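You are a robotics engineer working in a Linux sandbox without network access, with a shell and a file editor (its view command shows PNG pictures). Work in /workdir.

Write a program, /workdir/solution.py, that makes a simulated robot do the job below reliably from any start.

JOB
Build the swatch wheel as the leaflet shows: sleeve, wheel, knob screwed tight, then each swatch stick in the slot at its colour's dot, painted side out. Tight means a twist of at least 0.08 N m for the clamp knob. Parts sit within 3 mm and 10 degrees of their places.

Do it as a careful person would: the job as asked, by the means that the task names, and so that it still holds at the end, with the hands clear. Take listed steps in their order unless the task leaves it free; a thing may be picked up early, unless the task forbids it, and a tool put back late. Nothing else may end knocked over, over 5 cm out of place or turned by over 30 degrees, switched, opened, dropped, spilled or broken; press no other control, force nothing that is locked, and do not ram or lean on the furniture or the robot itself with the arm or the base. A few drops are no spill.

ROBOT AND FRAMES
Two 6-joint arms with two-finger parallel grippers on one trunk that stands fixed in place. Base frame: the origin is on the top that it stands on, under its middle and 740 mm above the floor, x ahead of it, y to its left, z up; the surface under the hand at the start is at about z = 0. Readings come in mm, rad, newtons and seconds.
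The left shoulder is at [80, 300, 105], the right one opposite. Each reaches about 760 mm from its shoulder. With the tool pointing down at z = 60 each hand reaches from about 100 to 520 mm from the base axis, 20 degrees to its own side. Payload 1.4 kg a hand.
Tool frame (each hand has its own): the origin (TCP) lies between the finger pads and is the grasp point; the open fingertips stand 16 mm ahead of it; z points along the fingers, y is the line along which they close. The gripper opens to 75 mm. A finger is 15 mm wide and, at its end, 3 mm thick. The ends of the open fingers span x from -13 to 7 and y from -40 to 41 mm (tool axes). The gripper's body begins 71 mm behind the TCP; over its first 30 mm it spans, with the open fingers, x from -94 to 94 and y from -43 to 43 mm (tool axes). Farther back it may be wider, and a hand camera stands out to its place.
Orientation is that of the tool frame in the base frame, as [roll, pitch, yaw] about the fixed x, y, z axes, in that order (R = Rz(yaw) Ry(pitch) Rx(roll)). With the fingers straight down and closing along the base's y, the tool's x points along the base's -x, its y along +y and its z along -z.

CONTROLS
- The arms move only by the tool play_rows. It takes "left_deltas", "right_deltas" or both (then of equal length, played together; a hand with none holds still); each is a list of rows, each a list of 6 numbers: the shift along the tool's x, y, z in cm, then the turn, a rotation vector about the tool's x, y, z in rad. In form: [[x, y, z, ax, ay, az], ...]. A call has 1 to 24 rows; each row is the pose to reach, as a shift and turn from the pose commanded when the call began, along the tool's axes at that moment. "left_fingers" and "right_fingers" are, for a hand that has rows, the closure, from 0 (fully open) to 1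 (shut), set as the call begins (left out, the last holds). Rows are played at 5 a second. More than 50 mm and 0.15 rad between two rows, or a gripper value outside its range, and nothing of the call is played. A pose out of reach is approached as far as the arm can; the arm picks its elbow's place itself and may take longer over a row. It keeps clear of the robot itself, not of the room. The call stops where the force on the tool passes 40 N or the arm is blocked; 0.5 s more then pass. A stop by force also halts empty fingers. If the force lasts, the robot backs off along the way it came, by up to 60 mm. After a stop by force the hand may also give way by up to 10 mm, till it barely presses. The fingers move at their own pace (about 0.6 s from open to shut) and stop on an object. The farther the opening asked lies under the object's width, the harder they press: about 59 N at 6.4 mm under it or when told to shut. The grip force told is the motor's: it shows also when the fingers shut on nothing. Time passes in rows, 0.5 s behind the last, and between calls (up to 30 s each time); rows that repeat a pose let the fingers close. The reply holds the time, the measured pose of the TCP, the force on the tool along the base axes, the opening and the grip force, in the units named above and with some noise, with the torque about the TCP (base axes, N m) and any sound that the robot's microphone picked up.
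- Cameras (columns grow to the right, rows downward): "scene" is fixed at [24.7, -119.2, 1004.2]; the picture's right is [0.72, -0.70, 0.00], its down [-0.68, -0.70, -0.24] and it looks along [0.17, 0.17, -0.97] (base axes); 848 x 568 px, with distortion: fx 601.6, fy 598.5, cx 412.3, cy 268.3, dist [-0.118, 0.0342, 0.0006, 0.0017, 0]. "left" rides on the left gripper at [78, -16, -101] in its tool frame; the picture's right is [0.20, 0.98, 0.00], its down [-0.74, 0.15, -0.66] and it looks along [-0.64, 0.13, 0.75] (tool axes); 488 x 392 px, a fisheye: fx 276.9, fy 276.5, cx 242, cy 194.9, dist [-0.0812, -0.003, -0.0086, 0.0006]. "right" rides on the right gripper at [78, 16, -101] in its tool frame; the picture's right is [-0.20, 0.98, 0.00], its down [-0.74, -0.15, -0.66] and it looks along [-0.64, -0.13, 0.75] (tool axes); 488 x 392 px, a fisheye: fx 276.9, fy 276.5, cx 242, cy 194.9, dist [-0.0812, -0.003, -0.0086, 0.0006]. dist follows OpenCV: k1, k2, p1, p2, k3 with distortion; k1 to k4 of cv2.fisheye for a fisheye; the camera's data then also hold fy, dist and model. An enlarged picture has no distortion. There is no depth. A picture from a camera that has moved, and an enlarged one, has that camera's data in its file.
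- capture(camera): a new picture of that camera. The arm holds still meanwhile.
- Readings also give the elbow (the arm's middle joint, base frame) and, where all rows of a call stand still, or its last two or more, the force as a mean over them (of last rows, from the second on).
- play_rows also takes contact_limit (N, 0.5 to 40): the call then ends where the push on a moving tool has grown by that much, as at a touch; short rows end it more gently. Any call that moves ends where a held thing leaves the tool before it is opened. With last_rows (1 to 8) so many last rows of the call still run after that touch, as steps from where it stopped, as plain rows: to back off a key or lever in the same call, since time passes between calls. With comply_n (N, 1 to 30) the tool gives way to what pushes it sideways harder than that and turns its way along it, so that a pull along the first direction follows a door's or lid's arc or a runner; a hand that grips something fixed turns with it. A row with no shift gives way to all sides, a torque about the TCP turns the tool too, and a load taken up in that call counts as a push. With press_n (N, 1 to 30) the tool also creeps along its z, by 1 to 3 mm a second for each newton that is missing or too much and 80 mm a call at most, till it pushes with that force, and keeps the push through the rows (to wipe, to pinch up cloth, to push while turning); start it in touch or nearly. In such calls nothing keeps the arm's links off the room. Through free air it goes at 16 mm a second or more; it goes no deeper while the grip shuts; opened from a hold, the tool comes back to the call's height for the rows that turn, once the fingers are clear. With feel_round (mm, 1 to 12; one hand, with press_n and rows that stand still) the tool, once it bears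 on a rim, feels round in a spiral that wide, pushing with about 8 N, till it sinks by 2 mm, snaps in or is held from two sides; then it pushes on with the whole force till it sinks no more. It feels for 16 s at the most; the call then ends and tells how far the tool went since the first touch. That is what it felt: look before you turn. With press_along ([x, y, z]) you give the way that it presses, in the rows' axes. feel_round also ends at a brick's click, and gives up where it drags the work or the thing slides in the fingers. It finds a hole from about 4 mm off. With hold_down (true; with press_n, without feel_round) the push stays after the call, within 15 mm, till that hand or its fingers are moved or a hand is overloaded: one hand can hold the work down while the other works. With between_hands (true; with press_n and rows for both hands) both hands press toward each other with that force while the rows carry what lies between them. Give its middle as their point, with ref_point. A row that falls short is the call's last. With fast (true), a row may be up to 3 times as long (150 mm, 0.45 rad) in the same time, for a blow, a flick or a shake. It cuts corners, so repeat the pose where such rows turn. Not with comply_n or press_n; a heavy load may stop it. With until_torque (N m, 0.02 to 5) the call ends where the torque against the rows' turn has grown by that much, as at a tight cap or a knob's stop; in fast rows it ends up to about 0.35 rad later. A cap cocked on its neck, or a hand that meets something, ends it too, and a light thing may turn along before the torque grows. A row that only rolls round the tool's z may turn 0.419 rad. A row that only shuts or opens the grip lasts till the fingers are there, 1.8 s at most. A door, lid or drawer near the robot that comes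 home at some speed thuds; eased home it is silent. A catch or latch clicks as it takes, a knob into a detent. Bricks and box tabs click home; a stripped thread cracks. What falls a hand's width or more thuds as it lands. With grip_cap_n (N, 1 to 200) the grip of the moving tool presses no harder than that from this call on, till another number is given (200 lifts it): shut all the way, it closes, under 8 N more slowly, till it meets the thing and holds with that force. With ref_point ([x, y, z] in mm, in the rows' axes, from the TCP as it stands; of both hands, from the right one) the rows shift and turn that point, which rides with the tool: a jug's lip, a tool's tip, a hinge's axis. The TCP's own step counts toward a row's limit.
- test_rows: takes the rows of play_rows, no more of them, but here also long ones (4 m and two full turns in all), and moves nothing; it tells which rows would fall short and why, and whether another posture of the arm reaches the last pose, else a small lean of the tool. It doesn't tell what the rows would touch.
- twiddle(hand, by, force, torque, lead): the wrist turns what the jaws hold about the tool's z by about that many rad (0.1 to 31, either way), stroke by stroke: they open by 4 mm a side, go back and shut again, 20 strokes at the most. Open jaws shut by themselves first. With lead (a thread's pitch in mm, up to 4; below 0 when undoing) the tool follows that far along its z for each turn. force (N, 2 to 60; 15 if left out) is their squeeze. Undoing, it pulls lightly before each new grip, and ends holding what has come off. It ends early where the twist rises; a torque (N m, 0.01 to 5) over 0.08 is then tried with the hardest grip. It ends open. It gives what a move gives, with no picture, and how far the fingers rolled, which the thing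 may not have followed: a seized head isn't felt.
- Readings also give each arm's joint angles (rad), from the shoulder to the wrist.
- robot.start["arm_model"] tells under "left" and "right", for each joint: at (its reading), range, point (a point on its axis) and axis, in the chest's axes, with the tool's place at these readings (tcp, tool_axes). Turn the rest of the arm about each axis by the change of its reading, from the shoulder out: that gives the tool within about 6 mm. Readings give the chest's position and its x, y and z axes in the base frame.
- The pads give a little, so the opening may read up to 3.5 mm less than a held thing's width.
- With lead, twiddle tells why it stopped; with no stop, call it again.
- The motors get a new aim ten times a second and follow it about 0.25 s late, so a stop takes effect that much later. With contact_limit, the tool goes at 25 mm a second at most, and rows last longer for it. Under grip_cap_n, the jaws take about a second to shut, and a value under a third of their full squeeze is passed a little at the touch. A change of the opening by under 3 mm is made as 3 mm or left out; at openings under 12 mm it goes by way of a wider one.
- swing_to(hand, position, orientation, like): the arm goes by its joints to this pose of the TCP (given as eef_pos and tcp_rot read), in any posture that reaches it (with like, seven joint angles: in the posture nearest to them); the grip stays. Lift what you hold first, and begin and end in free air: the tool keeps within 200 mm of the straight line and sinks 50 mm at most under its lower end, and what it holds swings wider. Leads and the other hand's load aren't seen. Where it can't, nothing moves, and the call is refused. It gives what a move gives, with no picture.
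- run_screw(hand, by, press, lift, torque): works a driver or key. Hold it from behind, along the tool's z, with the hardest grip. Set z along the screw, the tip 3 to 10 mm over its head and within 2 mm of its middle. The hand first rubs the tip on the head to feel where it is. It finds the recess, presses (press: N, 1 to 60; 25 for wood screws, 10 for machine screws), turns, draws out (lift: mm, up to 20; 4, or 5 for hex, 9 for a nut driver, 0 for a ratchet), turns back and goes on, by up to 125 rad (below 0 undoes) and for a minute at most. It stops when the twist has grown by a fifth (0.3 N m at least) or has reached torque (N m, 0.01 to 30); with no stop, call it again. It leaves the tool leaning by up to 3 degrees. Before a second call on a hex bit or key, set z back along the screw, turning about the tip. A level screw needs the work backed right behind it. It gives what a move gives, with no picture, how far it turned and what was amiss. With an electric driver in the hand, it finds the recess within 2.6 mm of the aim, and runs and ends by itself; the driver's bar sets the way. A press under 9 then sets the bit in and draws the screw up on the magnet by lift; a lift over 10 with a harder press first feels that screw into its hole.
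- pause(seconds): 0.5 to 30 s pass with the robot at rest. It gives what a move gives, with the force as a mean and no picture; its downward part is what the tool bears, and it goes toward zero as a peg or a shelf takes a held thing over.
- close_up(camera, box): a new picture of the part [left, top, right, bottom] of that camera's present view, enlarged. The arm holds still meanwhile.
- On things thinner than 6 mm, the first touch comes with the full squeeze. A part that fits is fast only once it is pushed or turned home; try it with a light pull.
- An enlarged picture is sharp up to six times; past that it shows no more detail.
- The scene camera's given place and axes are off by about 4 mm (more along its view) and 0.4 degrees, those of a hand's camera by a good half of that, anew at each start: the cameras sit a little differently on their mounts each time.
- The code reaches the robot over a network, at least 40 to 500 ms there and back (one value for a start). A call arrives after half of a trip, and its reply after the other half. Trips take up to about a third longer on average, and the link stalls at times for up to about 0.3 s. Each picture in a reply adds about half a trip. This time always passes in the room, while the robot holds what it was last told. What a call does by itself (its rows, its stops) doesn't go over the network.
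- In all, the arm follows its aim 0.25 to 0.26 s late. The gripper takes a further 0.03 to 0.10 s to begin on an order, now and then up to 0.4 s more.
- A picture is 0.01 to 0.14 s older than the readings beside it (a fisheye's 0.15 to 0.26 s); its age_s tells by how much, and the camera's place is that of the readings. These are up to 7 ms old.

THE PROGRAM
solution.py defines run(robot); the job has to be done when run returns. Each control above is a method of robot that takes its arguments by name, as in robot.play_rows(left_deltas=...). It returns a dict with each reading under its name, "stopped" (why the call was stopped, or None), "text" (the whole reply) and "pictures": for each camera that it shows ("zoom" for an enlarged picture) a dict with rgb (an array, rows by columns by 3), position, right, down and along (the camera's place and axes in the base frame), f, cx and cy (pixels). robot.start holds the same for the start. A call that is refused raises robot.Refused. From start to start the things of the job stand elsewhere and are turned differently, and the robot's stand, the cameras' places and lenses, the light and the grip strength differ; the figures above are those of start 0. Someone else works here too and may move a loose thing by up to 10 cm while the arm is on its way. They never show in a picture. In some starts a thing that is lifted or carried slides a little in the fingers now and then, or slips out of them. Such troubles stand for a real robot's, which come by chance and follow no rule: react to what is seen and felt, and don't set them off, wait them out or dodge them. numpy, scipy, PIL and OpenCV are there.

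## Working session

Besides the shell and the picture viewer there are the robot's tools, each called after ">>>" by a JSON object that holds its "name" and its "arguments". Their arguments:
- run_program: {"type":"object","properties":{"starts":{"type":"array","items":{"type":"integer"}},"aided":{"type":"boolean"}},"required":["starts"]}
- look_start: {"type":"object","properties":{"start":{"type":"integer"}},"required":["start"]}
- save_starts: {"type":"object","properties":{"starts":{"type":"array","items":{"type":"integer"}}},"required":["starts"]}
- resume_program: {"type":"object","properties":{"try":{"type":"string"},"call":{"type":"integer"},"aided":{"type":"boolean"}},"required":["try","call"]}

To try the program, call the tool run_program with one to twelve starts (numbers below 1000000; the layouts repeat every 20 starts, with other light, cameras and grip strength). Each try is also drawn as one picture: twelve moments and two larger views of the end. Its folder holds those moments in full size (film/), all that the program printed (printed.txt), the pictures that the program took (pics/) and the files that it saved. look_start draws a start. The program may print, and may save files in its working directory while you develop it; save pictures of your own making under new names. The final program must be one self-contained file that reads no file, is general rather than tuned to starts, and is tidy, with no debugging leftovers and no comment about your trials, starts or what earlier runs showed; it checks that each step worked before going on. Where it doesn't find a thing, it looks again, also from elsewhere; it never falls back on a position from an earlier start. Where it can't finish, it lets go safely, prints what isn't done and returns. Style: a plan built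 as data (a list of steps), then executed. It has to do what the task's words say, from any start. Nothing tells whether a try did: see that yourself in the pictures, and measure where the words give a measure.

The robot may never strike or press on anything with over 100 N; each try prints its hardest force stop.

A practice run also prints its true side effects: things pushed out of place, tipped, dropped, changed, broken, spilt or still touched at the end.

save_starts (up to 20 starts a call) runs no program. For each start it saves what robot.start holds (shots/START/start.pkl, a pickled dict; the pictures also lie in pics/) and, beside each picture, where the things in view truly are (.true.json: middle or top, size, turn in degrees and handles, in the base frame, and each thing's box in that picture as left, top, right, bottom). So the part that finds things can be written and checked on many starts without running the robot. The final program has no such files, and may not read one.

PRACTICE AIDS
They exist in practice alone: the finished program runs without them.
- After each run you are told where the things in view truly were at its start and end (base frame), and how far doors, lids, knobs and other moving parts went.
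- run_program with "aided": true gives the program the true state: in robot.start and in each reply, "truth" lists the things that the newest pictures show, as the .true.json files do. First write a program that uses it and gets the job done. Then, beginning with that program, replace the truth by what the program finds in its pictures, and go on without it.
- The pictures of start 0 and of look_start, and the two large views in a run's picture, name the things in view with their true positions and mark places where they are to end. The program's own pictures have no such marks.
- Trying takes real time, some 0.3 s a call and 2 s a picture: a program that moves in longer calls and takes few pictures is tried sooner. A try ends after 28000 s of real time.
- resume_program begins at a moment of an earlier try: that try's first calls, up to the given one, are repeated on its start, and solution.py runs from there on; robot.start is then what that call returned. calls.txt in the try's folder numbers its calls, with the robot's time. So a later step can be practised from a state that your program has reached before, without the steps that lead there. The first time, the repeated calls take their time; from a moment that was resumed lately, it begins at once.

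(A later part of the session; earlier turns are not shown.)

```bash
cd /workdir && cat src/a_geometry.py src/b_shapes.py src/c_belief.py
```

```text
"""Builds the swatch wheel: sleeve, wheel, knob screwed tight, then the twelve swatch sticks.

The hand cameras fit models of the parts to the edges in their pictures. One Kalman filter turns
these fits into the places of the parts and into the errors of both arms and cameras. Lengths are
in mm, angles in rad, poses are 4 x 4 matrices, and a twist is a shift followed by a turn.
"""
from collections import namedtuple
from contextlib import suppress
from itertools import accumulate

import cv2
import numpy as np
from numpy.linalg import inv, norm
from scipy.optimize import linear_sum_assignment
from scipy.spatial import ConvexHull
from scipy.spatial.transform import Rotation

DEG = np.pi / 180
X, Y, Z = np.eye(3)


class Setback(Exception):
    """A step has not worked."""


class Stop(Setback):
    """The robot has ended a move early."""


# ---------------------------------------------------------------------------------------- geometry

def unit(v):
    return v / (norm(v, axis=-1, keepdims=True) + 1e-12)


def shift(x=0.0, y=0.0, z=0.0):
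    offset = np.stack(np.broadcast_arrays(x, y, z), -1)
    pose = np.zeros(offset.shape[:-1] + (4, 4)) + np.eye(4)
    pose[..., :3, 3] = offset
    return pose


def spin(axis, angle):
    """The turn about the x (0), y (1) or z (2) axis."""
    i, j = (axis + 1) % 3, (axis + 2) % 3
    pose = np.zeros(np.shape(angle) + (4, 4)) + np.eye(4)
    pose[..., i, i] = pose[..., j, j] = np.cos(angle)
    pose[..., j, i] = np.sin(angle)
    pose[..., i, j] = -np.sin(angle)
    return pose


def turns(step, first=0, last=360):
    return spin(2, np.arange(first, last, step) * DEG)


def frame(position, rotation):
    pose = shift(*np.moveaxis(np.asarray(position, float), -1, 0))
    pose[..., :3, :3] = rotation.as_matrix()
    return pose


def twist(x):
    return frame(x[..., :3], Rotation.from_rotvec(x[..., 3:]))


def untwist(pose):
    return np.concatenate([pose[..., :3, 3], Rotation.from_matrix(pose[..., :3, :3]).as_rotvec()], -1)


def adjoint(pose):
    turn = pose[:3, :3]
    return np.block([[turn, np.cross(pose[:3, 3], turn.T).T], [np.zeros((3, 3)), turn]])


def apply(pose, points):
    """The points (n x 3) carried by one pose or by each of many."""
    return points @ np.swapaxes(pose[..., :3, :3], -1, -2) + pose[..., None, :3, 3]


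def seen_from(pose, point):
    """One point in the frame of a pose or of each of many."""
    return np.einsum("...ji,...j->...i", pose[..., :3, :3], point - pose[..., :3, 3])


def row_lengths(poses):
    """How many rows of play_rows each step along some paths of the tool takes, with a little to spare."""
    steps = inv(poses[..., :-1, :, :]) @ poses[..., 1:, :, :]
    ways = untwist(steps.reshape(-1, 4, 4)).reshape(steps.shape[:-2] + (6,))
    return np.maximum(norm(ways[..., :3], axis=-1) / 44, norm(ways[..., 3:], axis=-1) / 0.135)


def grid(*axes):
    return [a.ravel() for a in np.meshgrid(*axes, indexing="ij")]


def pointing(yaw, tilt):
    """The tool with its fingers down, leaning by tilt toward its camera, then turned by yaw."""
    return spin(2, yaw) @ spin(1, np.pi - tilt)


def tilt_of(pose):
    return np.arccos(np.clip(pose[..., 2, 2], -1, 1))


def spread(mm, degrees):
    """Six standard deviations, from one or three each for the shift and the turn."""
    return np.r_[np.ones(3) * mm, np.ones(3) * degrees * DEG]


def scatter(deviations, about=np.eye(4)):
    """The covariance of twists that have these deviations about a frame."""
    root = adjoint(about) * deviations
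    return root @ root.T


# ------------------------------------------------------------------------------------------ shapes
# An edge sample has six rows: point, tangent, outward direction, the normals of the two faces that
# meet there, and the colour inside. It shows where just one of the two faces is turned to the eye.

def edge_samples(a, b, outward, normal_a, normal_b, colour, step):
    count = max(1, round(norm(b - a) / step))
    return [[a + (k + 0.5) / count * (b - a), unit(b - a), outward, normal_a, normal_b, colour]
            for k in range(count)]


def mark(corners, normal, colour, step=4.0):
    """The edge samples of a flat convex patch of colour."""
    corners = np.asarray(corners, float)
    return np.array([sample for a, b in zip(corners, np.roll(corners, -1, 0)) for sample in edge_samples(
        a, b, (a + b) / 2 - corners.mean(0), normal, np.zeros(3), colour, step)])


def circle(radius, z, count=32, x=0.0, y=0.0):
    a = np.arange(count) * 2 * np.pi / count
    radius *= 1 + np.pi ** 2 / 2 / count ** 2
    return np.c_[x + radius * np.cos(a), y + radius * np.sin(a), np.full(count, z)]


def block(x, y, z):
    return np.stack(grid(x, y, z), 1).astype(float)


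def rod(radius, bottom, top, count=32, x=0.0, y=0.0):
    return np.vstack([circle(radius, z, count, x, y) for z in (bottom, top)])


class Solid:
    """The convex hull of some corners. Without a colour, its outline is not looked for."""

    def __init__(self, corners, colour=None, step=4.0):
        hull = ConvexHull(corners)
        self.corners = hull.points[hull.vertices]
        self.planes = np.unique(hull.equations.round(4), axis=0)
        self.centre = (self.corners.min(0) + self.corners.max(0)) / 2
        self.radius = norm(self.corners - self.centre, axis=1).max()
        samples = []
        for face, others in enumerate(hull.neighbors):
            for k, other in enumerate(others):
                n, m = hull.equations[[face, other], :3]
                if other > face and n @ m < 0.9999:
                    a, b = hull.points[np.delete(hull.simplices[face], k)]
                    samples += edge_samples(a, b, n + m, n, m, colour or (0, 0, 0), step)
        samples = np.array(samples)
        self.points = np.vstack([self.corners, samples[:, 0]])
        self.edges = samples if colour else samples[:0]

    def heights(self, points):
        return points @ self.planes[:, :3].T + self.planes[:, 3]

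    def hides(self, eye, points):
        """Which of the points lie behind this solid."""
        rays = points - eye
        along = np.clip((self.centre - eye) @ rays.T / (rays ** 2).sum(1), 0, 1)
        hidden = norm(eye + along[:, None] * rays - self.centre, axis=1) < self.radius
        if hidden.any():
            a, b = self.heights(eye) + 0.25, self.heights(points[hidden]) + 0.25
            cut = a / (a - b + 1e-9)
            enter = np.where(a > 0, np.where(b < 0, cut, 2), 0).max(1)
            hidden[hidden] = (0 < enter) & (enter < np.where((a <= 0) & (b > 0), cut, 1).min(1))
        return hidden


class Shape:
    """Convex solids and the marks on them, with points spread over them for clearance tests."""

    def __init__(self, solids, marks=(), spacing=6.0):
        self.solids = solids
        self.edges = np.vstack([s.edges for s in solids] + list(marks))
        for solid in solids:
            self.edges = self.edges[solid.heights(self.edges[:, 0] + 0.3 * unit(self.edges[:, 2])
                                                  + 0.2 * self.edges[:, 3]).max(1) > -0.05]
        points = np.vstack([s.points for s in solids] + [m[:, 0] for m in marks])
        self.points = points[np.unique(np.round(points / spacing), axis=0, return_index=True)[1]]
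        self.centre = (points.min(0) + points.max(0)) / 2
        self.radius = norm(points - self.centre, axis=1).max()
        self.height = points[:, 2].max()


PAINTS = {
    "red": (165, 35, 42), "orange": (205, 90, 35), "yellow": (205, 165, 35), "green": (42, 112, 60),
    "teal": (42, 122, 132), "blue": (38, 52, 175), "purple": (88, 42, 128), "pink": (220, 125, 160),
    "brown": (112, 62, 42), "black": (40, 38, 40), "white": (212, 205, 205), "grey": (100, 100, 108)}
PLASTIC, STEEL, FELT, BEIGE = (166, 166, 174), (150, 150, 155), (112, 150, 126), (190, 170, 145)
SHADE, RUBBER = (70, 70, 74), (48, 48, 48)

BOARD_TOP, BOARD_SIZE = 8.0, np.array([257.6, 626.6])
FOOT_TOP, POST_SHOULDER, THREAD_START, POST_TOP = 14.0, 97.6, 103.0, 110.0
THREAD_TURNS = 6.5
SLEEVE_HEIGHT, DISC_TOP, HUB_TOP, RACK_TOP, SLOT_FLOOR = 50.0, 14.0, 34.0, 11.0, 3.0
RACKS = shift(-103, np.array([207, -207])) @ spin(2, np.pi)  # on the board
RACK_SLOTS = shift(0, 34.0 * (np.arange(6) - 2.5))
WHEEL_SPOKES = spin(2, np.pi + np.arange(12) * 30 * DEG)
SLOT_RADIUS = 62.0
WHEEL_SLOTS = WHEEL_SPOKES @ shift(SLOT_RADIUS, 0, SLOT_FLOOR)


def board_shape():
    corners = block(*np.outer(BOARD_SIZE / 2 - 9.6, [-1, 1]), [0])
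    return Shape([Solid(np.vstack([rod(9.6, -BOARD_TOP, 0, 12, x, y) for x, y, _ in corners]), FELT, 10)])


def foot_shape():
    """The arrow points along -x; the flat of the post faces +x."""
    arrow = [(x, y, z) for x, y in ((-52, 0), (-32, 9), (-32, -9)) for z in (FOOT_TOP + 0.5, 15)]
    post = np.vstack([rod(5.85, FOOT_TOP, 94.5, 24), circle(4.3, POST_SHOULDER, 24)])
    post[:, 0] = np.minimum(post[:, 0], 4.1)
    return Shape([Solid(rod(54.6, 0, 11, 72), None, 8),
                  Solid(np.vstack([circle(54.6, 11, 72), circle(52, FOOT_TOP, 72)]), STEEL, 8),
                  Solid(arrow, PAINTS["red"], 1.5), Solid(post, STEEL),
                  Solid(np.vstack([rod(2.9, POST_SHOULDER, 108.3, 16), circle(1.8, POST_TOP, 16)]), STEEL, 3)], spacing=8)


def rack_shape():
    return Shape([Solid(block((-11.9, 11.9), (-100.2, 100.2), (0, RACK_TOP)), PLASTIC, 3)], spacing=12)


def wheel_shape():
    """The red dot lies toward -x, as the foot's arrow does."""
    label = np.array([(77.9, -8.1, 3.1), (77.9, 8.1, 3.1), (77.9, 8.1, 12.2), (77.9, -8.1, 12.2)])
    marks = []
    for spoke, paint in zip(WHEEL_SPOKES, PAINTS.values()):
        marks.append(mark(apply(spoke, circle(7.65, 14.6, 20, 47)), Z, paint))
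        marks.append(mark(apply(spoke, label), unit(spoke[:3, 0] - 0.4 * Z), paint))
    return Shape([Solid(rod(77.5, 0, DISC_TOP, 60), PLASTIC, 14), Solid(rod(15.7, DISC_TOP, HUB_TOP), None, 8)],
                 marks, 10)


def sleeve_shape():
    return Shape([Solid(rod(10.9, 0, SLEEVE_HEIGHT), (185, 185, 185))])


def knob_shape():
    return Shape([Solid(np.vstack([rod(14.4, 0, 14.8), circle(12.8, 16), circle(6, 18)]), (35, 35, 38), 3)])


def stick_shape(paint):
    """The origin is at the tip, z runs to the head, and x leaves the painted side."""
    profile = [(48, 7.3), (49.7, 7.9), (62.5, 7.9), (71, 6.2), (73.4, 4.9)]
    outline = np.array([(-1.4, side * half, z) for z, half in profile for side in (-1, 1)])
    rim, dome = outline + 0.3 * X, block([1.4], (-4.2, 4.2), (49, 66))
    stripe = [(1.4, -5.55, 29.3), (1.4, 5.55, 29.3), (1.4, 5.55, 48), (1.4, -5.55, 48)]
    shape = Shape([Solid(block((-1.4, 1.4), (-5.55, 5.55), (0, 48)), BEIGE, 1.5),
                   Solid(np.vstack([outline, rim]), BEIGE, 2.5), Solid(np.vstack([rim, dome]), paint, 2.5)],
                  [mark(stripe, X, paint, 2.5)], 5)
    _, y, z = shape.edges[:, 0].T
    shape.edges = shape.edges[(np.abs(z - 48.5) > 1) | (np.abs(y) > 6)]
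    return shape


def finger_shape(side):
    """The origin is in the plane of the pad, with the tool's axes."""
    tip = [(6.1, 0, 16), (6.1, 2.8, 16), (-5.8, 0, 16), (-5.8, 2.8, 16)]
    knuckle = [(6.25, 0.6, -14), (6.25, 8.1, -14), (-31.4, 0.6, -14), (-31.4, 2.5, -14)]
    root = [(6.5, 0, -60), (6.5, 23, -48), (-95, 0, -60), (-92, 2.5, -48), (6.5, 20, -60)]
    shape = Shape([Solid(np.multiply(tip + knuckle, (1, side, 1)), RUBBER, 1.5),
                   Solid(np.multiply(knuckle + root, (1, side, 1)))], spacing=20)
    shape.edges = shape.edges[shape.edges[:, 0, 2] > -12]
    return shape


def palm_shape(side):
    lens = block((72, 99), (-17 * side - 14, -17 * side + 14), (-124, -96))
    return Shape([Solid(block((-97, 10), (-43, 43), (-85, -58)), None, 20),
                  Solid(rod(33, -200, -85, 12, -44), None, 25),
                  Solid(np.vstack([lens, block([-15], (-8, 8), (-160, -140))]), None, 25)], spacing=20)


# ------------------------------------------------------------------------------------------ belief

class Belief:
    """A Kalman filter over a tree of frames, with six unknowns for each."""

    def __init__(self):
        self.nodes, self.covariance = [], np.zeros((0, 0))

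    def add(self, node):
        self.nodes.append(node)
        self.covariance = np.pad(self.covariance, (0, 6))
        return slice(len(self.covariance) - 6, len(self.covariance))

    def fade(self, node, keep, deviations, about=np.eye(4)):
        """Keeps a part of what is known of a node, and adds fresh doubt about a frame in it."""
        self.covariance[node.slot] *= keep
        self.covariance[:, node.slot] *= keep
        self.covariance[node.slot, node.slot] += scatter(deviations, about)

    def correct(self, jacobian, before, step, after):
        """Takes in that a relative pose has moved by step, its covariance going from before to after."""
        gain = self.covariance @ jacobian.T @ inv(before)
        self.covariance -= gain @ (before - after) @ gain.T
        self.covariance = (self.covariance + self.covariance.T) / 2
        for node in self.nodes:
            node.nudge(gain[node.slot] @ step)


class Node:
    """A frame whose pose in its parent's frame (or else the base frame) is being estimated."""

    def __init__(self, belief, parent=None, local=None, deviations=None):
        self.belief, self.slot = belief, belief.add(self)
        self.parent, self.local = parent, local
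        if deviations is not None:
            belief.fade(self, 0, deviations)

    def attach(self, parent, local, deviations, about=np.eye(4)):
        self.parent, self.local = parent, local
        self.belief.fade(self, 0, deviations, about)

    def doubt(self, deviations, about=np.eye(4)):
        self.belief.fade(self, 1, deviations, about)

    @property
    def pose(self):
        return self.parent.pose @ self.local if self.parent else self.local

    def jacobian(self):
        """How the unknowns move this frame, as twists in the base frame."""
        jacobian = self.parent.jacobian() if self.parent else np.zeros((6, len(self.belief.covariance)))
        jacobian[:, self.slot] = self.columns()
        return jacobian

    def columns(self):
        return adjoint(self.pose)

    def nudge(self, step):
        if self.local is not None:
            self.local = self.local @ twist(step)


class Body(Node):
    """A frame with a shape. Its local pose is None while its place is unknown."""

    def __init__(self, belief, name, shape, *place):
        super().__init__(belief, *place)
        self.name, self.shape = name, shape
        self.freedom = np.ones(6)  # which parts of a twist change its look
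        self.last_points = np.zeros((0, 3))

    @property
    def known(self):
        return self.local is not None and getattr(self.parent, "known", True)

    @property
    def points(self):
        """Points spread over the body, where it is or where it last was."""
        return apply(self.pose, self.shape.points) if self.known else self.last_points

    def level(self, pose):
        """The axes of the base frame at the body's middle, as seen from the body when it has this pose."""
        return inv(pose) @ shift(*apply(pose, self.shape.centre[None])[0])

    def forget(self):
        self.parent = self.local = None


class Chain(Node):
    """The six joints of an arm. Its unknowns are the errors of their readings."""

    AXES = (2, 1, 1, 1, 0, 2)
    FLEX = np.array([0, 0.03, 0.11, 0.2, 0.55, 0]) * DEG  # rad per N m
    MASSES = np.array([1.4, 1.0, 0.85, 0.7])  # upper arm, forearm, wrist, gripper

    def __init__(self, belief, model, chest):
        real = [0, 1, 3, 4, 5, 6]
        points, axes = np.array(model["point"])[real] + chest, np.array(model["axis"])[real]
        tool = frame(model["tcp"] + chest, Rotation.from_matrix(np.transpose(model["tool_axes"])))
        wrist = points[5] + axes[5] * (axes[5] @ (points[4] - points[5]))
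        root = shift(*points[0, :2], points[1, 2])
        self.offset = norm(points[1, :2] - points[0, :2])
        self.lengths = norm(np.diff([*points[1:4], wrist], axis=0), axis=1)
        self.flange = shift(*-seen_from(tool, wrist))
        self.angles, self.errors = self.inverse(inv(root) @ tool), np.zeros(6)
        signs = np.sign((self.screws(self.angles)[1] * axes).sum(1))
        travel = np.array(model["range"])[real] - np.array(model["at"])[real, None]
        self.limits = np.sort(self.angles[:, None] + signs[:, None] * travel, axis=1)
        self.root = root
        super().__init__(belief, Node(belief, None, root, spread(4.5, 0.8)), self.forward(self.angles),
                         np.array([0.7, 0.7, 0.9, 2.2, 1.2, 4.0]) * DEG)

    def links(self, angles):
        steps = [np.eye(4), shift(self.offset), *shift(0, 0, self.lengths), np.eye(4)]
        pose, poses = np.eye(4), []
        for k, step in enumerate(steps):
            pose = pose @ step @ spin(self.AXES[k], angles[..., k])
            poses.append(pose)
        return poses

    def forward(self, angles):
        return self.links(angles)[-1] @ self.flange

    def inverse(self, pose):
        """The joint angles with the elbow up; they are not a number where the pose is out of reach."""
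        wrist = pose @ inv(self.flange)
        x, y, z = np.moveaxis(wrist[..., :3, 3], -1, 0)
        heading = np.arctan2(y, x)
        local = spin(2, -heading) @ wrist
        pitch = np.arctan2(local[..., 0, 2], local[..., 2, 2]) % (2 * np.pi)
        sway = -np.arcsin(np.clip(local[..., 1, 2], -1, 1))
        roll = np.arctan2(local[..., 1, 0], local[..., 1, 1])
        upper, fore, hand = self.lengths
        r, h = np.hypot(x, y) - self.offset - hand * np.sin(pitch), z - hand * np.cos(pitch)
        cosine = (r * r + h * h - upper ** 2 - fore ** 2) / (2 * upper * fore)
        elbow = np.arccos(np.where(np.abs(cosine) < 1, cosine, np.nan))
        shoulder = np.arctan2(r, h) - np.arctan2(fore * np.sin(elbow), upper + fore * np.cos(elbow))
        return np.stack([heading, shoulder, elbow, pitch - shoulder - elbow, sway, roll], -1)

    def screws(self, angles):
        links = self.links(angles)
        return (np.stack([link[..., :3, 3] for link in links], -2),
                np.stack([link[..., :3, axis] for link, axis in zip(links, self.AXES)], -2), links[-1])

    def sag(self, angles):
        """How far the links bend under their own weight, as joint angles."""
        points, axes, last = self.screws(angles)
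        centres = [points[..., 1:3, :].mean(-2), points[..., 2:4, :].mean(-2), points[..., 4, :],
                   (last @ self.flange @ shift(0, 0, -110))[..., :3, 3]]
        torque = 0
        for mass, centre, joints in zip(self.MASSES, centres, (2, 3, 4, 6)):
            moment = (np.cross(centre[..., None, :] - points, -9.81e-3 * mass * Z) * axes).sum(-1)
            torque = torque + moment * (np.arange(6) < joints)
        return self.FLEX * torque

    def bent(self, angles):
        return angles + self.errors + self.sag(angles)

    def margin(self, angles):
        room = np.minimum(angles - self.limits[:, 0], self.limits[:, 1] - angles)
        return np.nan_to_num(room.min(-1), nan=-1.0)

    def columns(self):
        points, axes, _ = self.screws(self.bent(self.angles))
        return adjoint(self.parent.pose) @ np.c_[np.cross(points, axes), axes].T

    def nudge(self, step):
        self.errors = self.errors + step
        self.local = self.forward(self.bent(self.angles))
```

```bash
cd /workdir && cat src/d_vision.py src/e_arm.py
```

```text
# ------------------------------------------------------------------------------------------ vision

TONE = np.array([[1 / 3, 1.4, -0.7], [1 / 3, -1.4, -0.7], [1 / 3, 0, 1.4]])  # brightness and two hues


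def tone(rgb):
    return np.log(np.asarray(rgb, float) + 15) @ TONE


def contrast(change, outside, colour):
    """The strength of a change of tone, counted in full where it leads away from the colour."""
    away = tone(outside) - tone(colour)
    away[..., 0] -= np.clip(away[..., 0], -0.25, 0.25)
    return 0.75 * np.maximum((change * unit(away)).sum(-1), 0) + 0.25 * norm(change, axis=-1)


def showing(edges, eye):
    """Which edge samples show to one eye or to each of many."""
    a, b = (eye @ edges[:, k].T > (edges[:, k] * edges[:, 0]).sum(1) for k in (3, 4))
    return a != b


def hidden(eye, points, bodies):
    result = np.zeros(len(points), bool)
    for body in bodies:
        back = inv(body.pose)
        start, ends = apply(back, eye[None])[0], apply(back, points)
        for solid in body.shape.solids:
            result |= solid.hides(start, ends)
    return result


class Lens:
    """The projection of a picture, from points in its camera's frame."""

    def __init__(self, picture):
        self.size = np.array(picture["rgb"].shape[1::-1])
        self.focal = np.array([picture["f"], picture.get("fy", picture["f"])])
        self.middle = np.array([picture["cx"], picture["cy"]])
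        self.fisheye = picture["dist"] if picture.get("model") == "fisheye" else None

    def pixels(self, points):
        across, depth = points[..., :2], points[..., 2:]
        if self.fisheye is None:
            return across / np.maximum(depth, 1e-3) * self.focal + self.middle
        radius = norm(across, axis=-1, keepdims=True) + 1e-9
        angle = np.minimum(np.arctan2(radius, depth), 1.4)
        bend = np.polyval([*self.fisheye[::-1], 1], angle * angle)
        return across * (angle * bend / radius) * self.focal + self.middle

    def inside(self, pixels, border=3):
        framed = ((pixels > border) & (pixels < self.size - 1 - border)).all(-1)
        if self.fisheye is None:
            return framed
        return framed & (norm(pixels - self.middle, axis=-1) < self.size[0] / 2 - border)


class View(Lens):
    """A picture from a camera, with the bodies that may hide each other in it."""

    def __init__(self, picture, camera, bodies, cast):
        super().__init__(picture)
        self.rgb = (picture["rgb"] / cast).astype(np.float32)
        self.camera, self.bodies, self.blurred = camera, bodies, {}
        self.shown, self.missed = set(), set()  # the bodies found, and those in plain sight that were not
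        self.free = np.ones(self.rgb.shape[:2], np.uint8)

    def colours(self, pixels, blur=1.0):
        blur = round(blur * 4) / 4
        if blur not in self.blurred:
            self.blurred[blur] = cv2.GaussianBlur(self.rgb, (0, 0), blur)
        places = np.clip(pixels, -9, 9999).reshape(-1, 2).astype(np.float32)
        rows = np.pad(places, ((0, 1000 - len(places) % 1000), (0, 0))).reshape(-1, 1000, 2)
        values = cv2.remap(self.blurred[blur], rows, None, cv2.INTER_LINEAR, borderMode=cv2.BORDER_REPLICATE)
        return values.reshape(-1, 3)[:len(places)].reshape(pixels.shape[:-1] + (3,))

    def visible(self, body, pose):
        """The edge samples in sight of a body that has this pose in the camera's frame."""
        eye = inv(pose)[:3, 3]
        edges = body.shape.edges[showing(body.shape.edges, eye)]
        edges = edges[self.inside(self.pixels(apply(pose, edges[:, 0])))]
        for solid in body.shape.solids:
            edges = edges[~solid.hides(eye, edges[:, 0])]
        others = [other for other in self.bodies if other is not body and other.known]
        return edges[~hidden(self.camera.pose[:3, 3], apply(body.pose, edges[:, 0]), others)]

    def extent(self, body):
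        """About how many pixels of a body's edges are in sight."""
        pose = inv(self.camera.pose) @ body.pose
        pixels = self.pixels(apply(pose, self.visible(body, pose)[:, 0]))
        return 8 * len(np.unique(pixels // 8, axis=0))

    def exposes(self, body):
        """Whether most of a body should be in sight."""
        pose = inv(self.camera.pose) @ body.pose
        return len(self.visible(body, pose)) > 0.5 * showing(body.shape.edges, inv(pose)[:3, 3]).sum()

    def normals(self, points, tangents, outward):
        """The pixels of edge points, and the outward normals of the edges there."""
        pixels = self.pixels(points)
        ahead = unit(self.pixels(points + 0.1 * tangents) - pixels)
        side = np.sign((np.cross(points, tangents) * outward).sum(-1, keepdims=True))
        return pixels, side * ahead[..., ::-1] * (-1, 1)

    def score(self, poses, edges, gap):
        """How well the edges, at each of many poses, part their colour from another one (0 to 1)."""
        scores = []
        for batch in np.array_split(poses, 1 + len(poses) * len(edges) // 300000):
            shown = showing(edges, seen_from(batch, np.zeros(3)))
            i, k = np.nonzero(shown)
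            turned = edges[k, :3] @ np.swapaxes(batch[i, :3, :3], 1, 2)
            pixels, normals = self.normals(turned[:, 0] + batch[i, :3, 3], turned[:, 1], turned[:, 2])
            inner, outer = (self.colours(pixels + s * gap * normals, max(1, gap / 3)) for s in (-1, 1))
            strength = contrast(tone(outer) - tone(inner), outer, edges[k, 5])
            likeness = 1 / (1 + (((tone(inner) - tone(edges[k, 5])) / (0.9, 0.4, 0.4)) ** 2).sum(1))
            column, row = np.clip(pixels, 0, self.size - 1).astype(int).T
            merit = strength / (strength + 0.15) * likeness * self.inside(pixels) * self.free[row, column]
            scores.append(np.bincount(i, merit, len(batch)) / (shown.sum(1) + 1))
        return np.concatenate(scores)

    def trace(self, pose, edges, span):
        """Looks across each edge for up to span pixels. Gives the places found, normals and weights."""
        pixels, normals = self.normals(apply(pose, edges[:, 0]), *(edges[:, k] @ pose[:3, :3].T for k in (1, 2)))
        step = max(0.5, span / 8)
        offsets = np.arange(-int(span / step) - 2, int(span / step) + 3) * step
        lines = pixels[:, None] + offsets[:, None] * normals[:, None]
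        aside = (normals[:, ::-1] * (-1.5, 1.5))[:, None]
        blur = max(0.75, step)
        colours = sum(self.colours(lines + s * aside, blur) for s in (-1, 0, 1)) / 3
        change = (colours[:, 2:] - colours[:, :-2]) / (colours.mean(1, keepdims=True) + 15) @ TONE
        outside = self.colours(lines[:, 1:-1] + 2 * blur * normals[:, None], blur)
        strength = contrast(change, outside, edges[:, None, 5])[:, 1:-1]
        size = norm(change, axis=-1)
        strength *= (size[:, 1:-1] >= size[:, :-2]) & (size[:, 1:-1] > size[:, 2:])
        rows, best = np.arange(len(edges)), np.argmax(strength * np.exp(-(offsets[2:-2] / span) ** 2), 1)
        a, b, c = (size[rows, best + k] for k in range(3))
        found = offsets[best + 2] + step * np.clip((a - c) / np.minimum(2 * (a - 2 * b + c), -1e-6), -0.5, 0.5)
        return pixels + found[:, None] * normals, normals, np.clip(strength[rows, best] / 0.04, 0, 1) ** 2

    def slopes(self, pose, edges, normals):
        """How many pixels each edge moves outward with each part of a twist of the body."""
        steps = spread(0.01, 0.01)
        moved = self.pixels(apply(pose @ twist(np.diag(steps)), edges[:, 0]))
        return ((moved - self.pixels(apply(pose, edges[:, 0]))) * normals).sum(-1).T / steps

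    def fit(self, body, guess, prior, within=None):
        """Fits a body's pose. Gives the twist from the guess, its covariance and the share of edges found."""
        edges, offset = self.visible(body, guess), np.zeros(6)
        if len(edges) < 12:
            return offset, prior, 0.0
        root = np.linalg.cholesky(prior if within is None else inv(inv(prior) + inv(within)))
        random = np.random.default_rng(0)
        doubt = np.percentile(norm(self.slopes(guess, edges, self.trace(guess, edges, 2)[1]) @ root, axis=1), 80)
        width = 1.6
        while doubt * width > 2.5:
            tries = offset + width * random.normal(size=(1200, 6)) @ root.T
            tries[0] = offset
            scores = self.score(guess @ twist(tries), edges[::1 + len(edges) // 90],
                                np.clip(doubt * width / 3, 1.5, 7))
            offset = tries[np.argmax(scores - 0.004 * ((tries @ inv(root).T) ** 2).sum(1))]
            width /= 2.5
        stiffness = np.pad(inv(prior), (0, 1))
        stiffness[6, 6] = 1 / 0.5 ** 2
        state = np.r_[offset, 0.0]  # the seventh unknown lets the whole outline swell
        for span in (np.clip(3 * doubt, 3, 6), 3, 2):
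            edges = self.visible(body, guess @ twist(state[:6]))
            if len(edges) < 12:
                return np.zeros(6), prior, 0.0
            found, normals, weights = self.trace(guess @ twist(state[:6]), edges, span)
            slopes = np.c_[self.slopes(guess @ twist(state[:6]), edges, normals), np.ones(len(edges))]
            for reach in span * np.array([0.7, 0.5, 0.4]):
                pixels = self.pixels(apply(guess @ twist(state[:6]), edges[:, 0]))
                misses = ((pixels - found) * normals).sum(1) + state[6]
                trust = weights / (1 + (misses / reach) ** 2) ** 2
                trust *= min(1, 60 / (trust.sum() + 1e-9)) / 0.6 ** 2
                information = slopes.T @ (slopes * trust[:, None]) + stiffness
                state -= np.linalg.solve(information, slopes.T @ (trust * misses) + stiffness @ state)
        return state[:6], inv(information)[:6, :6], np.mean(weights * (np.abs(misses) < 1.2))

    def observe(self, body, least=0.45, within=None):
        """Looks for a body near its believed place and, if it is there, corrects the belief."""
        belief = body.belief
        jacobian = body.freedom[:, None] * adjoint(inv(body.pose)) @ (body.jacobian() - self.camera.jacobian())
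        misfit = max(0.2 / body.shape.radius, 0.003)  # how far the model's own size and turn may be off
        ray = np.r_[seen_from(body.pose, self.camera.pose[:3, 3]), 0, 0, 0] * misfit
        prior = (jacobian @ belief.covariance @ jacobian.T + np.outer(ray, ray)
                 + scatter(spread(0.7 * misfit * body.shape.radius, misfit / DEG)))
        step, posterior, share = self.fit(body, inv(self.camera.pose) @ body.pose, prior, within)
        found = share >= least + step @ inv(prior) @ step / 100
        if found:
            belief.correct(jacobian, prior, step, posterior)
            self.shown.add(body)
        elif self.exposes(body):
            self.missed.add(body)
        return found

    def observe_moved(self, body, *doubts):
        """Looks for a body once more, with these doubts (node, deviations, perhaps a frame) added."""
        before = body.belief.covariance.copy()
        for node, *doubt in doubts:
            node.doubt(*doubt)
        found = self.observe(body, 0.6)
        if not found:
            body.belief.covariance = before
        return found

    def blank(self, bodies):
        """Leaves what these bodies cover, and nothing else, out of the scores."""
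        self.free[:] = 1
        for body in bodies:
            for solid in body.shape.solids:
                points = apply(inv(self.camera.pose) @ body.pose, solid.points)
                if points[:, 2].min() > 10:
                    outline = cv2.convexHull(self.pixels(points).astype(np.int32))
                    cv2.fillConvexPoly(self.free, outline, 0)

    def search(self, body, places, coarseness):
        """The best of many places for a body, and its score. They lie about coarseness mm apart."""
        poses = inv(self.camera.pose) @ places
        centres = apply(poses, body.shape.centre[None])[:, 0]
        order = np.nonzero(self.inside(self.pixels(centres), -100 * (body.shape.radius > 200)))[0]
        if not len(order):
            return None, 0.0
        gap = np.clip(0.7 * coarseness * self.focal[0] / np.median(norm(centres[order], axis=1)), 1.5, 7)
        edges = np.random.default_rng(0).permutation(body.shape.edges)
        while True:
            count = max(12, 1200000 // len(order))
            scores = self.score(poses[order], edges[:count], gap)
            if count >= len(edges):
                return places[order[np.argmax(scores)]], scores.max()
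            order = order[np.argsort(-scores)[:len(order) // 12]]


# --------------------------------------------------------------------------------------------- arm

class Drag:
    """How far each motor rests behind its command: a bias from the load, plus friction either way."""

    FRICTION = np.array([5, 8, 9.5, 7, 6.5, 5.5]) * 1e-3
    PRIOR = np.diag([4e-3, 2e-3]) ** 2
    SCATTER = 2e-3

    def __init__(self):
        self.state, self.covariance = np.c_[np.zeros(6), self.FRICTION], np.tile(self.PRIOR, (6, 1, 1))
        self.bias, self.friction = self.state.T

    def fade(self, keep):
        self.covariance = keep ** 2 * self.covariance + (1 - keep ** 2) * self.PRIOR
        self.friction += (1 - keep) * 0.3 * (self.FRICTION - self.friction)

    def learn(self, senses, gaps):
        """Takes in the gaps left by joints that have turned in these senses (1, -1, or 0 for none)."""
        slopes = np.c_[np.abs(senses), senses]
        shared = np.einsum("jab,jb->ja", self.covariance, slopes)
        gain = shared / ((slopes * shared).sum(1, keepdims=True) + self.SCATTER ** 2)
        self.state += gain * np.clip(gaps - (slopes * self.state).sum(1), -0.02, 0.02)[:, None]
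        self.covariance -= gain[:, :, None] * shared[:, None]


class Arm:
    """One arm. Poses given to it are true ones; it makes up for its errors, friction and backlash."""

    SLACK = spread(0.7, 0.15)  # what the model of the joints leaves unexplained
    BACKLASH = np.array([3, 1, 0.9, 1.2, 3, 3]) * 1e-3  # how far each link trails its motor
    SUBSETS = np.stack(grid(*[(0, 1)] * 6), 1)
    RADII = np.array([125, 85, 85, 40, 45])
    FULL_WIDTH = 75.0

    def __init__(self, robot, belief, side):
        self.robot, self.belief, self.side = robot, belief, side
        start, picture = robot.start, robot.start["pictures"][side]
        self.chain = Chain(belief, start["arm_model"][side], np.array(start["chest position"]))
        self.tool = Node(belief, self.chain, np.eye(4), self.SLACK)
        self.mount = inv(self.tool_reading(start)) @ self.camera_reading(picture)
        self.camera = Node(belief, self.tool, self.mount, spread(2, 0.25))
        self.lens, self.cast = Lens(picture), np.ones(3)
        self.fingers = [Body(belief, "finger", finger_shape(s), self.tool) for s in (-1, 1)]
        self.palm = Body(belief, "palm", palm_shape(-np.sign(self.mount[1, 3])), self.tool, np.eye(4))
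        self.drag, self.sent, self.held, self.opening = Drag(), None, None, self.FULL_WIDTH
        self.take_readings(start)

    def tool_reading(self, reply):
        return frame(reply[f"{self.side}_eef_pos"], Rotation.from_euler("xyz", reply[f"{self.side}_tcp_rot"]))

    @staticmethod
    def camera_reading(picture):
        axes = np.c_[picture["right"], picture["down"], picture["along"]]
        return frame(picture["position"], Rotation.from_matrix(axes))

    @property
    def angles(self):
        return self.chain.angles

    @property
    def bodies(self):
        return [*self.fingers, self.palm] + ([self.held] if self.held else [])

    @property
    def origin(self):
        """The joint command that rows start from, as far as it is known."""
        return self.motors if self.sent is None else self.sent

    def follow(self, reading, commands=()):
        """Takes in a reading of the tool's pose, reached by these commands. The links trail the motors."""
        self.motors, angles = self.chain.inverse(inv(self.chain.root) @ reading), self.angles
        loose = self.drag.friction + self.BACKLASH + 3 * Drag.SCATTER
        for command in commands:
            angles = np.clip(angles, command - self.drag.bias - loose, command - self.drag.bias + loose)
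        angles = np.clip(angles, self.motors - self.BACKLASH, self.motors + self.BACKLASH)
        keep = np.exp(-norm(angles - self.angles) / 0.4 - 0.01)
        self.tool.local = twist(keep * untwist(self.tool.local))
        self.belief.fade(self.tool, keep, self.SLACK * np.sqrt(1 - keep ** 2))
        self.drag.fade(keep)
        self.chain.angles = angles
        self.chain.nudge(0)

    def take_readings(self, reply, commands=()):
        self.follow(self.tool_reading(reply), commands)
        self.width, self.torque = reply[f"{self.side}_width"], reply[f"{self.side}_torque"]
        self.joints = reply[f"{self.side}_joint angles"]
        for side, finger in zip((-1, 1), self.fingers):
            finger.attach(self.tool, shift(0, side * self.width / 2), spread((0.1, 0.3, 0.1), 0.02))

    def call(self, control, commands=(), **arguments):
        try:
            reply = getattr(self.robot, control)(**arguments)
        except self.robot.Refused as refusal:
            raise Setback(f"{control} was refused: {refusal}") from refusal
        if "clock" in reply:
            self.take_readings(reply, () if reply["stopped"] else commands)
        return reply

    def aim(self, tools):
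        """The joint angles at which the tool truly has these poses."""
        angles = self.chain.inverse(inv(self.chain.parent.pose) @ tools @ inv(self.tool.local)) - self.chain.errors
        return angles - self.chain.sag(angles)

    def tools(self, angles):
        """The true poses of the tool at these joint angles."""
        return self.chain.parent.pose @ self.chain.forward(self.chain.bent(angles)) @ self.tool.local

    def spheres(self, angles):
        """The middles of the spheres round wrist and hand that the robot keeps from its other arm's."""
        links = self.chain.links(angles)
        hand = apply(links[-1] @ self.chain.flange, np.array([(-44, 0, -80), (0, 0, 0), self.mount[:3, 3]]))
        points = np.concatenate([np.stack([links[3], links[4]], -3)[..., :3, 3], hand], -2)
        return apply(self.chain.root, points)

    def within_limits(self, angles):
        return np.clip(angles, self.chain.limits[:, 0] + DEG, self.chain.limits[:, 1] - DEG)

    def play(self, commands, opening=None, **options):
        """Plays rows through these joint commands."""
        if opening is not None:
            self.opening = opening
        commands = np.vstack([self.origin, self.within_limits(commands)])
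        counts = 1 + (row_lengths(self.chain.forward(commands)) / 1.08).astype(int)
        commands = np.vstack([np.linspace(a, b, n + 1)[1:] for a, b, n in zip(commands, commands[1:], counts)])
        for angles in np.array_split(commands, 1 + (len(commands) - 1) // 24):
            rows = untwist(inv(self.chain.forward(self.origin)) @ self.chain.forward(angles)) / (10, 10, 10, 1, 1, 1)
            reply = self.call("play_rows", angles, **options, **{
                f"{self.side}_deltas": rows.tolist(), f"{self.side}_fingers": 1 - self.opening / self.FULL_WIDTH})
            if reply["stopped"] or "out of reach" in reply["text"]:
                self.sent = None
                raise Stop(f"the {self.side} arm: {reply['stopped'] or 'a row fell short'}")
            if self.sent is not None:
                self.sent = angles[-1]

    def regain_command(self):
        """After a stop the commanded pose is not known; in free air a swing on the spot sets it anew."""
        if self.sent is None:
            angles = self.within_limits(self.motors)
            pose = self.chain.root @ self.chain.forward(angles)
            self.call("swing_to", hand=self.side, like=list(self.joints), position=pose[:3, 3].tolist(),
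                      orientation=Rotation.from_matrix(pose[:3, :3]).as_euler("xyz").tolist())
            self.sent = angles

    def set_fingers(self, opening, rows=4, **options):
        """Opens or shuts the fingers with the arm's joints eased."""
        here = self.motors if self.sent is None else self.angles + self.drag.bias
        self.play(np.tile(here, (rows, 1)), opening, **options)

    def steer(self, path, free, **options):
        """Takes the links through these angles. In free air it learns the drag on the joints."""
        path, before = self.within_limits(path), self.angles
        ahead = path[np.minimum(np.arange(len(path)) + 2, len(path) - 1)]
        meant = np.array(list(accumulate(np.diff(ahead, axis=0, prepend=[before]) / 0.001,
                                         lambda sense, step: np.clip(sense + step, -1, 1), initial=0))[1:])
        self.play(path + self.drag.bias + meant * (self.drag.friction + self.BACKLASH), **options)
        if free and self.sent is not None:
            moved = np.abs(self.angles - before) > 0.0007
            senses = np.where(moved, np.sign(self.angles - before), np.trunc(meant[-1]))
            self.drag.learn(senses, self.sent - self.motors + ~moved * senses * Drag.SCATTER)

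    def glide(self, goal, step=5.0, free=True):
        """Moves straight to a pose, or as far toward it as the arm reaches, step mm a row."""
        way = untwist(inv(self.tool.pose) @ goal)
        count = int(max(2, np.ceil(norm(way[:3]) / step), np.ceil(norm(way[3:]) / 0.05)))
        path = self.aim(self.tool.pose @ twist(way * np.linspace(0, 1, count + 1)[1:, None]))
        path = path[np.isfinite(path.sum(1).cumsum())]
        if len(path):
            self.steer(path, free)

    def trim(self, goal, point, tolerance):
        """Nears a pose with only those joints that gain more at a point of the tool than they scatter."""
        centre = shift(*apply(self.tool.pose, point[None])[0])
        scales = spread((1, 1, 2.5), (2, 2, 3))
        miss = untwist(inv(centre) @ goal @ inv(self.tool.pose) @ centre) / scales
        slopes = adjoint(inv(centre)) @ self.chain.columns() / scales[:, None] * self.SUBSETS[:, None]
        steps = (self.within_limits(self.angles + np.linalg.pinv(slopes) @ miss) - self.angles) * self.SUBSETS
        left = np.einsum("sij,sj->si", slopes, steps) - miss
        costs = (left ** 2).sum(1) + Drag.SCATTER ** 2 * (slopes ** 2).sum((1, 2))
        if costs[0] - costs.min() < tolerance ** 2:
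            return False
        self.steer(self.angles + np.linspace(0, steps[np.argmin(costs)], 3)[1:], True)
        return True

    def settle(self, goal, point, tolerance, tries=5):
        """Comes to a pose, judged at a point of the tool, until a further try promises too little."""
        if norm(untwist(inv(self.tool.pose) @ goal) / spread(5, 3)) > 1:
            self.glide(goal)
        for _ in range(tries):
            if not self.trim(goal, point, tolerance):
                break

    def nodded(self, angles, drop):
        """These angles with the shoulder alone turned so that the hand sinks by drop."""
        return angles + np.eye(6)[1] * drop / (norm(self.chain.forward(angles)[:2, 3]) - self.chain.offset)
```

```bash
cd /workdir && cat src/f0_parts.py src/f1_bench.py
```

```text
# ------------------------------------------------------------------------------------------- parts

Grip = namedtuple("Grip", "pose width opening cost")  # the tool in the part's frame
STEEP = (-48, -40, 64, 72)  # the tilts that reach a part lying on its side


class Seat(namedtuple("Seat", "parent local depth mouth")):
    """A place for a part. The part is free from depth above it, and fits closely from mouth down."""

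    def pose(self, height=0.0):
        return self.parent.pose @ self.local @ shift(0, 0, height)


def grips(yaws, tilts, liked, tips, width, opening, cost=0.0, pad=8.0):
    """Grips from above, with the fingertips at a height and the last pad mm of them round the axis."""
    return [Grip(shift(0, 0, tips + pad * np.cos(tilt * DEG) + 6 * abs(np.sin(tilt * DEG)))
                 @ pointing(yaw * DEG, tilt * DEG) @ shift(0, 0, pad - 16), width, opening,
                 cost + ((tilt - liked) / 50) ** 2) for yaw in yaws for tilt in tilts]


class Part(Body):
    """A loose part. Its spins are the turns that leave it as it is."""

    def __init__(self, belief, name, shape, ways, spins=turns(360), play=spread((0.5, 0.5, 1), 2)):
        super().__init__(belief, name, shape)
        self.grips, self.spins, self.play = ways, spins, play
        self.grip = self.seat = self.last_seat = None
        self.freedom[5] = len(spins) == 1

    @property
    def sunk(self):
        """How far the part has to rise to be free of the seat that it was last at."""
        seat = self.last_seat
        if not seat or not seat.parent.known:
            return 0.0
        x, y, z = seen_from(seat.pose(), self.pose[:3, 3])
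        return max(seat.depth - z, 0.0) if seat.depth and np.hypot(x, y) < 10 else 0.0

    def rest(self, seat, spun=np.eye(4)):
        self.seat = self.last_seat = seat
        deviations = self.play if seat.depth else spread((2, 2, 0.2), (0.3, 0.3, 3))
        self.attach(seat.parent, seat.local @ spun, deviations, shift(0, 0, 5))

    def forget(self):
        self.parent = self.local = self.seat = None

    def nudge(self, step):
        super().nudge(step * self.freedom)


def stick_grips():
    """By the faces of the head, by its edges, and by the edges of the shank when it lies flat."""
    ways = grips((90, 270), range(-16, 41, 8), 16, 47, 3, 22, pad=14)
    ways += grips((0, 180), range(-16, 41, 8), 16, 49, 16, 32, 0.6, 12)
    for tilt in STEEP:
        pad = (1.6 - 6 * np.cos(tilt * DEG)) / abs(np.sin(tilt * DEG))
        ways += grips((0, 180), [tilt], 16, 36, 11, 32, 3.0, pad)
    return ways


def make_parts(belief):
    sleeve = grips([0], range(15, 50, 10), 30, 25, 20, 50) + grips([0], STEEP, 30, 28, 20, 50, 2.0, 6)
    knob = grips([0], range(8, 33, 8), 12, 3.5, 28, 56) + grips([0], STEEP, 12, 3.5, 28, 56, 2.0, 6)
    parts = [Part(belief, "sleeve", sleeve_shape(), sleeve, turns(15)),
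             Part(belief, "wheel", wheel_shape(), grips(range(0, 360, 15), range(0, 30, 8), 8, DISC_TOP + 3, 31, 60)),
             Part(belief, "knob", knob_shape(), knob, turns(15), spread((0.5, 0.5, 2.5), 2)),
             *(Part(belief, colour, stick_shape(paint), stick_grips(), play=spread(0.5, (2.5, 4, 3)))
               for colour, paint in PAINTS.items())]
    return {part.name: part for part in parts}


# ------------------------------------------------------------------------------------------- bench

class Bench:
    """The arms and the things before them: looking at them and moving clear of them."""

    MAST = np.vstack([circle(50, z, 12, 10) for z in range(0, 500, 30)])
    ROOM = 40.0

    def __init__(self, robot):
        self.belief = belief = Belief()
        self.arms = {side: Arm(robot, belief, side) for side in ("left", "right")}
        self.board, self.foot = Body(belief, "board", board_shape()), Body(belief, "foot", foot_shape())
        self.racks = [Body(belief, "rack", rack_shape(), self.board, place, spread(0.6, 0.15)) for place in RACKS]
        self.parts = make_parts(belief)
        self.wheel, self.sticks = self.parts["wheel"], [self.parts[colour] for colour in PAINTS]
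        self.rack_seats = [Seat(rack, slot, RACK_TOP, RACK_TOP) for rack in self.racks for slot in RACK_SLOTS]
        self.wheel_seats = [Seat(self.wheel, slot, *[DISC_TOP - SLOT_FLOOR] * 2) for slot in WHEEL_SLOTS]
        self.things = [self.board, self.foot, *self.racks, *self.parts.values()]
        self.stand = np.vstack([self.MAST] + [circle(55, z, 12, *arm.chain.root[:2, 3])
                                              for arm in self.arms.values() for z in range(20, 180, 30)])
        self.leaflet = np.inf  # the x from which the leaflet leans back, once the board before it is found
        self.setbacks, self.random = 0, np.random.default_rng(0)

    def other(self, arm):
        return next(other for other in self.arms.values() if other is not arm)

    def holder(self, part):
        return next((arm for arm in self.arms.values() if arm.held is part), None)

    @property
    def bodies(self):
        return [b for b in self.things[1:] if b.known] + [b for arm in self.arms.values() for b in arm.bodies[:3]]

    def lose(self, *bodies):
        """Gives up the places of these bodies. The hands keep clear of where they last were."""
        for thing in self.things:
            thing.last_points = thing.points
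        for body in bodies:
            body.forget()

    def looseness(self, scale=1.0):
        """How far a touch may shift the foot, and turn the wheel in its play on the post."""
        doubts = [(self.foot, scale * spread((0.3, 0.3, 0), (0, 0, 0.15)))]
        if self.wheel.parent is self.foot:
            doubts.append((self.wheel, spread(0.1, (0.3, 0.3, 0.8 * scale))))
        return doubts

    def jostle(self, scale=1.0):
        for node, deviations in self.looseness(scale):
            node.doubt(deviations)

    def whim(self, shape):
        """Random costs that grow with the setbacks in a step, so that its tries differ."""
        return 0.3 * min(max(self.setbacks - 1, 0), 3) * self.random.random(shape)

    # ------------------------------------------------------------------------------------- moving

    def obstacles(self, arm, without=(), other_hand=True):
        bodies = [b for b in self.things[1:] if b is not arm.held and b not in without]
        if other_hand:
            bodies += self.other(arm).bodies[:3]
        return np.vstack([self.stand] + [b.points for b in bodies])

    def clearance(self, arm, tools, points, width=None, loaded=True, ground=BOARD_TOP):
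        """The room round a hand at each pose: to the points, the ground, and the leaflet."""
        width = arm.width if width is None else width
        pieces = [(shift(0, s * width / 2), f.shape) for s, f in zip((-1, 1), arm.fingers)]
        pieces += [(b.local, b.shape) for b in arm.bodies[2:3 + loaded]]
        floor = ground - 5 if self.foot.known else BOARD_TOP + POST_TOP
        room = np.full(len(tools), self.ROOM)
        for local, shape in pieces:
            poses = tools @ local
            for solid in shape.solids:
                x, _, z = np.moveaxis(apply(poses, solid.corners), -1, 0)
                room = np.minimum(room, np.minimum(z - floor, self.leaflet + 0.45 * z - x).min(1))
                centres = apply(poses, solid.centre[None])[:, 0]
                squares = (centres ** 2).sum(1)[:, None] - 2 * centres @ points.T + (points ** 2).sum(1)
                i, k = np.nonzero(squares < (solid.radius + room.clip(0))[:, None] ** 2)
                np.minimum.at(room, i, solid.heights(seen_from(poses[i], points[k])).max(1, initial=-99))
        return room

    def arm_gap(self, arm, angles, other_angles):
        """The room between the arms, at each of the angles for the one and the worst for the other."""
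        spheres = arm.spheres(angles)[..., None, :, None, :]
        apart = norm(spheres - self.other(arm).spheres(other_angles)[:, None], axis=-1)
        return (apart - arm.RADII[:, None] - arm.RADII).min((-1, -2, -3))

    def route(self, arm, goal, width):
        """Joint angles, row by row, that lead to a goal on the arch with the most room, or None."""
        t = np.linspace(0, 1, 33)
        progress = np.clip((t - 0.1) / 0.8, 0, 1)
        direct = arm.angles + (progress ** 2 * (3 - 2 * progress))[:, None] * (goal - arm.angles)
        rise, draw = (a[:, None] for a in grid((0, 30, 60, 100, 150), (0, 50, 110, -40)))
        arch = np.clip(np.minimum(t, 1 - t) / 0.25, 0, 1)
        back = draw * np.sin(np.pi * progress)
        detours = shift(-back * np.cos(direct[:, 0]), -back * np.sin(direct[:, 0]), rise * arch)
        paths = arm.within_limits(arm.aim(detours @ arm.tools(direct)))
        paths = paths[np.isfinite(paths).all((1, 2))]
        tools = arm.tools(paths)
        room = self.clearance(arm, tools.reshape(-1, 4, 4), self.obstacles(arm), width).reshape(len(paths), -1)
        least = np.minimum(room[:, 1:], room[:, :-1])
        rows = row_lengths(tools) / np.clip(least / 30, 0.25, 1)
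        cost = (rows * (1 + 6 * np.clip(1 - least / 30, 0, 2) ** 2)).sum(1)
        for gaps, enough in ((room, 6), (self.arm_gap(arm, paths, self.other(arm).angles[None]), 0)):
            cost[gaps.min(1) < np.minimum(enough, gaps[:, [0, -1]].min(1) - 0.7)] = np.inf
        best = np.argmin(cost)
        if not np.isfinite(cost[best]):
            return None
        clock = np.r_[0, np.cumsum(rows[best] + 1e-6)]
        times = np.linspace(0, clock[-1], int(clock[-1]) + 3)[1:]
        return np.stack([np.interp(times, clock, joint) for joint in paths[best].T], 1)

    def travel(self, arm, tool, opening=None):
        arm.regain_command()
        goal = arm.aim(tool)
        if arm.chain.margin(goal) < -6 * DEG:
            raise Setback(f"a pose is out of the {arm.side} arm's reach")
        path = self.route(arm, arm.within_limits(goal), max(arm.width, opening or 0))
        if path is None:
            raise Setback(f"there is no free way for the {arm.side} arm")
        arm.play(path + arm.drag.bias, opening)

    def park(self, arm):
        outward = spin(2, np.sign(arm.chain.root[1, 3]) * 15 * DEG)
        rest = arm.chain.root @ outward @ shift(215, 0, 130) @ pointing(0, 25 * DEG)
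        if norm((rest - arm.tool.pose)[:3, 3]) > 20:
            self.travel(arm, rest)

    # ------------------------------------------------------------------------------------ looking

    def viewpoint(self, arm, points, dislike, distances, other_angles):
        """The tool pose that shows these points best. dislike rates the directions to the eye.

        It keeps well away from the other arm, at each of the joint angles given for that.
        """
        yaw, tilt, distance, aside = grid(np.arange(0, 360, 15) * DEG, np.arange(10, 70, 8) * DEG,
                                          distances, np.array([-25, 0, 25]) * DEG)
        centre = points.mean(0)
        spot = arm.mount @ spin(0, 21 * DEG) @ spin(1, aside) @ shift(0, 0, distance)
        tools = shift(*centre) @ pointing(yaw, tilt) @ shift(*-spot[:, :3, 3].T)
        angles = arm.aim(tools)
        cameras = tools @ arm.mount
        framed = arm.lens.inside(arm.lens.pixels(apply(inv(cameras), points)), 12).mean(1)
        cost = (dislike(unit(cameras[:, :3, 3] - centre)) + distance / 600 + 3 * (1 - framed)
                + 0.1 * np.abs(aside) + 0.03 * norm(angles - arm.angles, axis=1) + self.whim(len(tools)))
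        order = np.nonzero((arm.chain.margin(angles) > 5 * DEG) & (self.arm_gap(arm, angles, other_angles) > 0))[0]
        order = order[self.clearance(arm, tools[order], self.obstacles(arm), arm.FULL_WIDTH) > 30]
        others = [b for b in self.bodies if b not in arm.bodies]
        best, lowest = None, np.inf
        for k in order[np.argsort(cost[order])][:80]:
            if cost[k] >= lowest:
                break
            blind = hidden(cameras[k, :3, 3], points, others)
            blind |= hidden(arm.camera.pose[:3, 3], apply(arm.tool.pose @ inv(tools[k]), points), arm.bodies)
            if cost[k] + 2 * blind.mean() < lowest and self.route(arm, angles[k], arm.FULL_WIDTH) is not None:
                best, lowest = tools[k], cost[k] + 2 * blind.mean()
        if best is None:
            raise Setback(f"there is no place for the {arm.side} hand to look from")
        return best

    def face(self, arm, points, toward, distances=(190, 240, 300)):
        """Brings a hand's camera to where it sees the points from about this direction."""
        other = self.other(arm)
        self.park(other)
        tool = self.viewpoint(arm, points, lambda eyes: 3 * (1 - eyes @ toward), distances, other.angles[None])
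        self.travel(arm, tool, None if arm.held else arm.FULL_WIDTH)

    def look(self, arm, points=None, subject=None):
        """Takes a picture, enlarged round the points if any, and sets the belief by the landmarks in it."""
        if points is None:
            picture = arm.call("capture", camera=arm.side)["pictures"][arm.side]
        else:
            points = apply(inv(arm.camera.pose), points)
            pixels = np.clip(arm.lens.pixels(points), 0, arm.lens.size)
            side = max(np.ptp(pixels, axis=0).max() + 24, 125 * arm.lens.focal[0] / norm(points.mean(0)))
            side = min(side, arm.lens.size[1] - 2)
            low = np.clip((pixels.min(0) + pixels.max(0) - side) / 2, 0, arm.lens.size - side - 1)
            box = [int(v) for v in (*low, *(low + side))]
            picture = arm.call("close_up", camera=arm.side, box=box)["pictures"]["zoom"]
        arm.follow(arm.camera_reading(picture) @ inv(arm.mount))
        view = View(picture, arm.camera, self.bodies, arm.cast)
        landmarks = [b for b in (self.wheel, self.foot, *self.racks)
                     if b.known and b is not subject and not self.holder(b)]
        for landmark in sorted(landmarks, key=view.extent, reverse=True):
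            extent = view.extent(landmark)
            if extent > 60 and not view.observe(landmark, 0.55) and extent > 200:
                if not view.shown:
                    view.observe_moved(landmark, (arm.tool, 3 * arm.SLACK))
                if landmark not in view.shown and self.foot in (landmark, landmark.parent):
                    view.observe_moved(landmark, *self.looseness(8))
        return view
```

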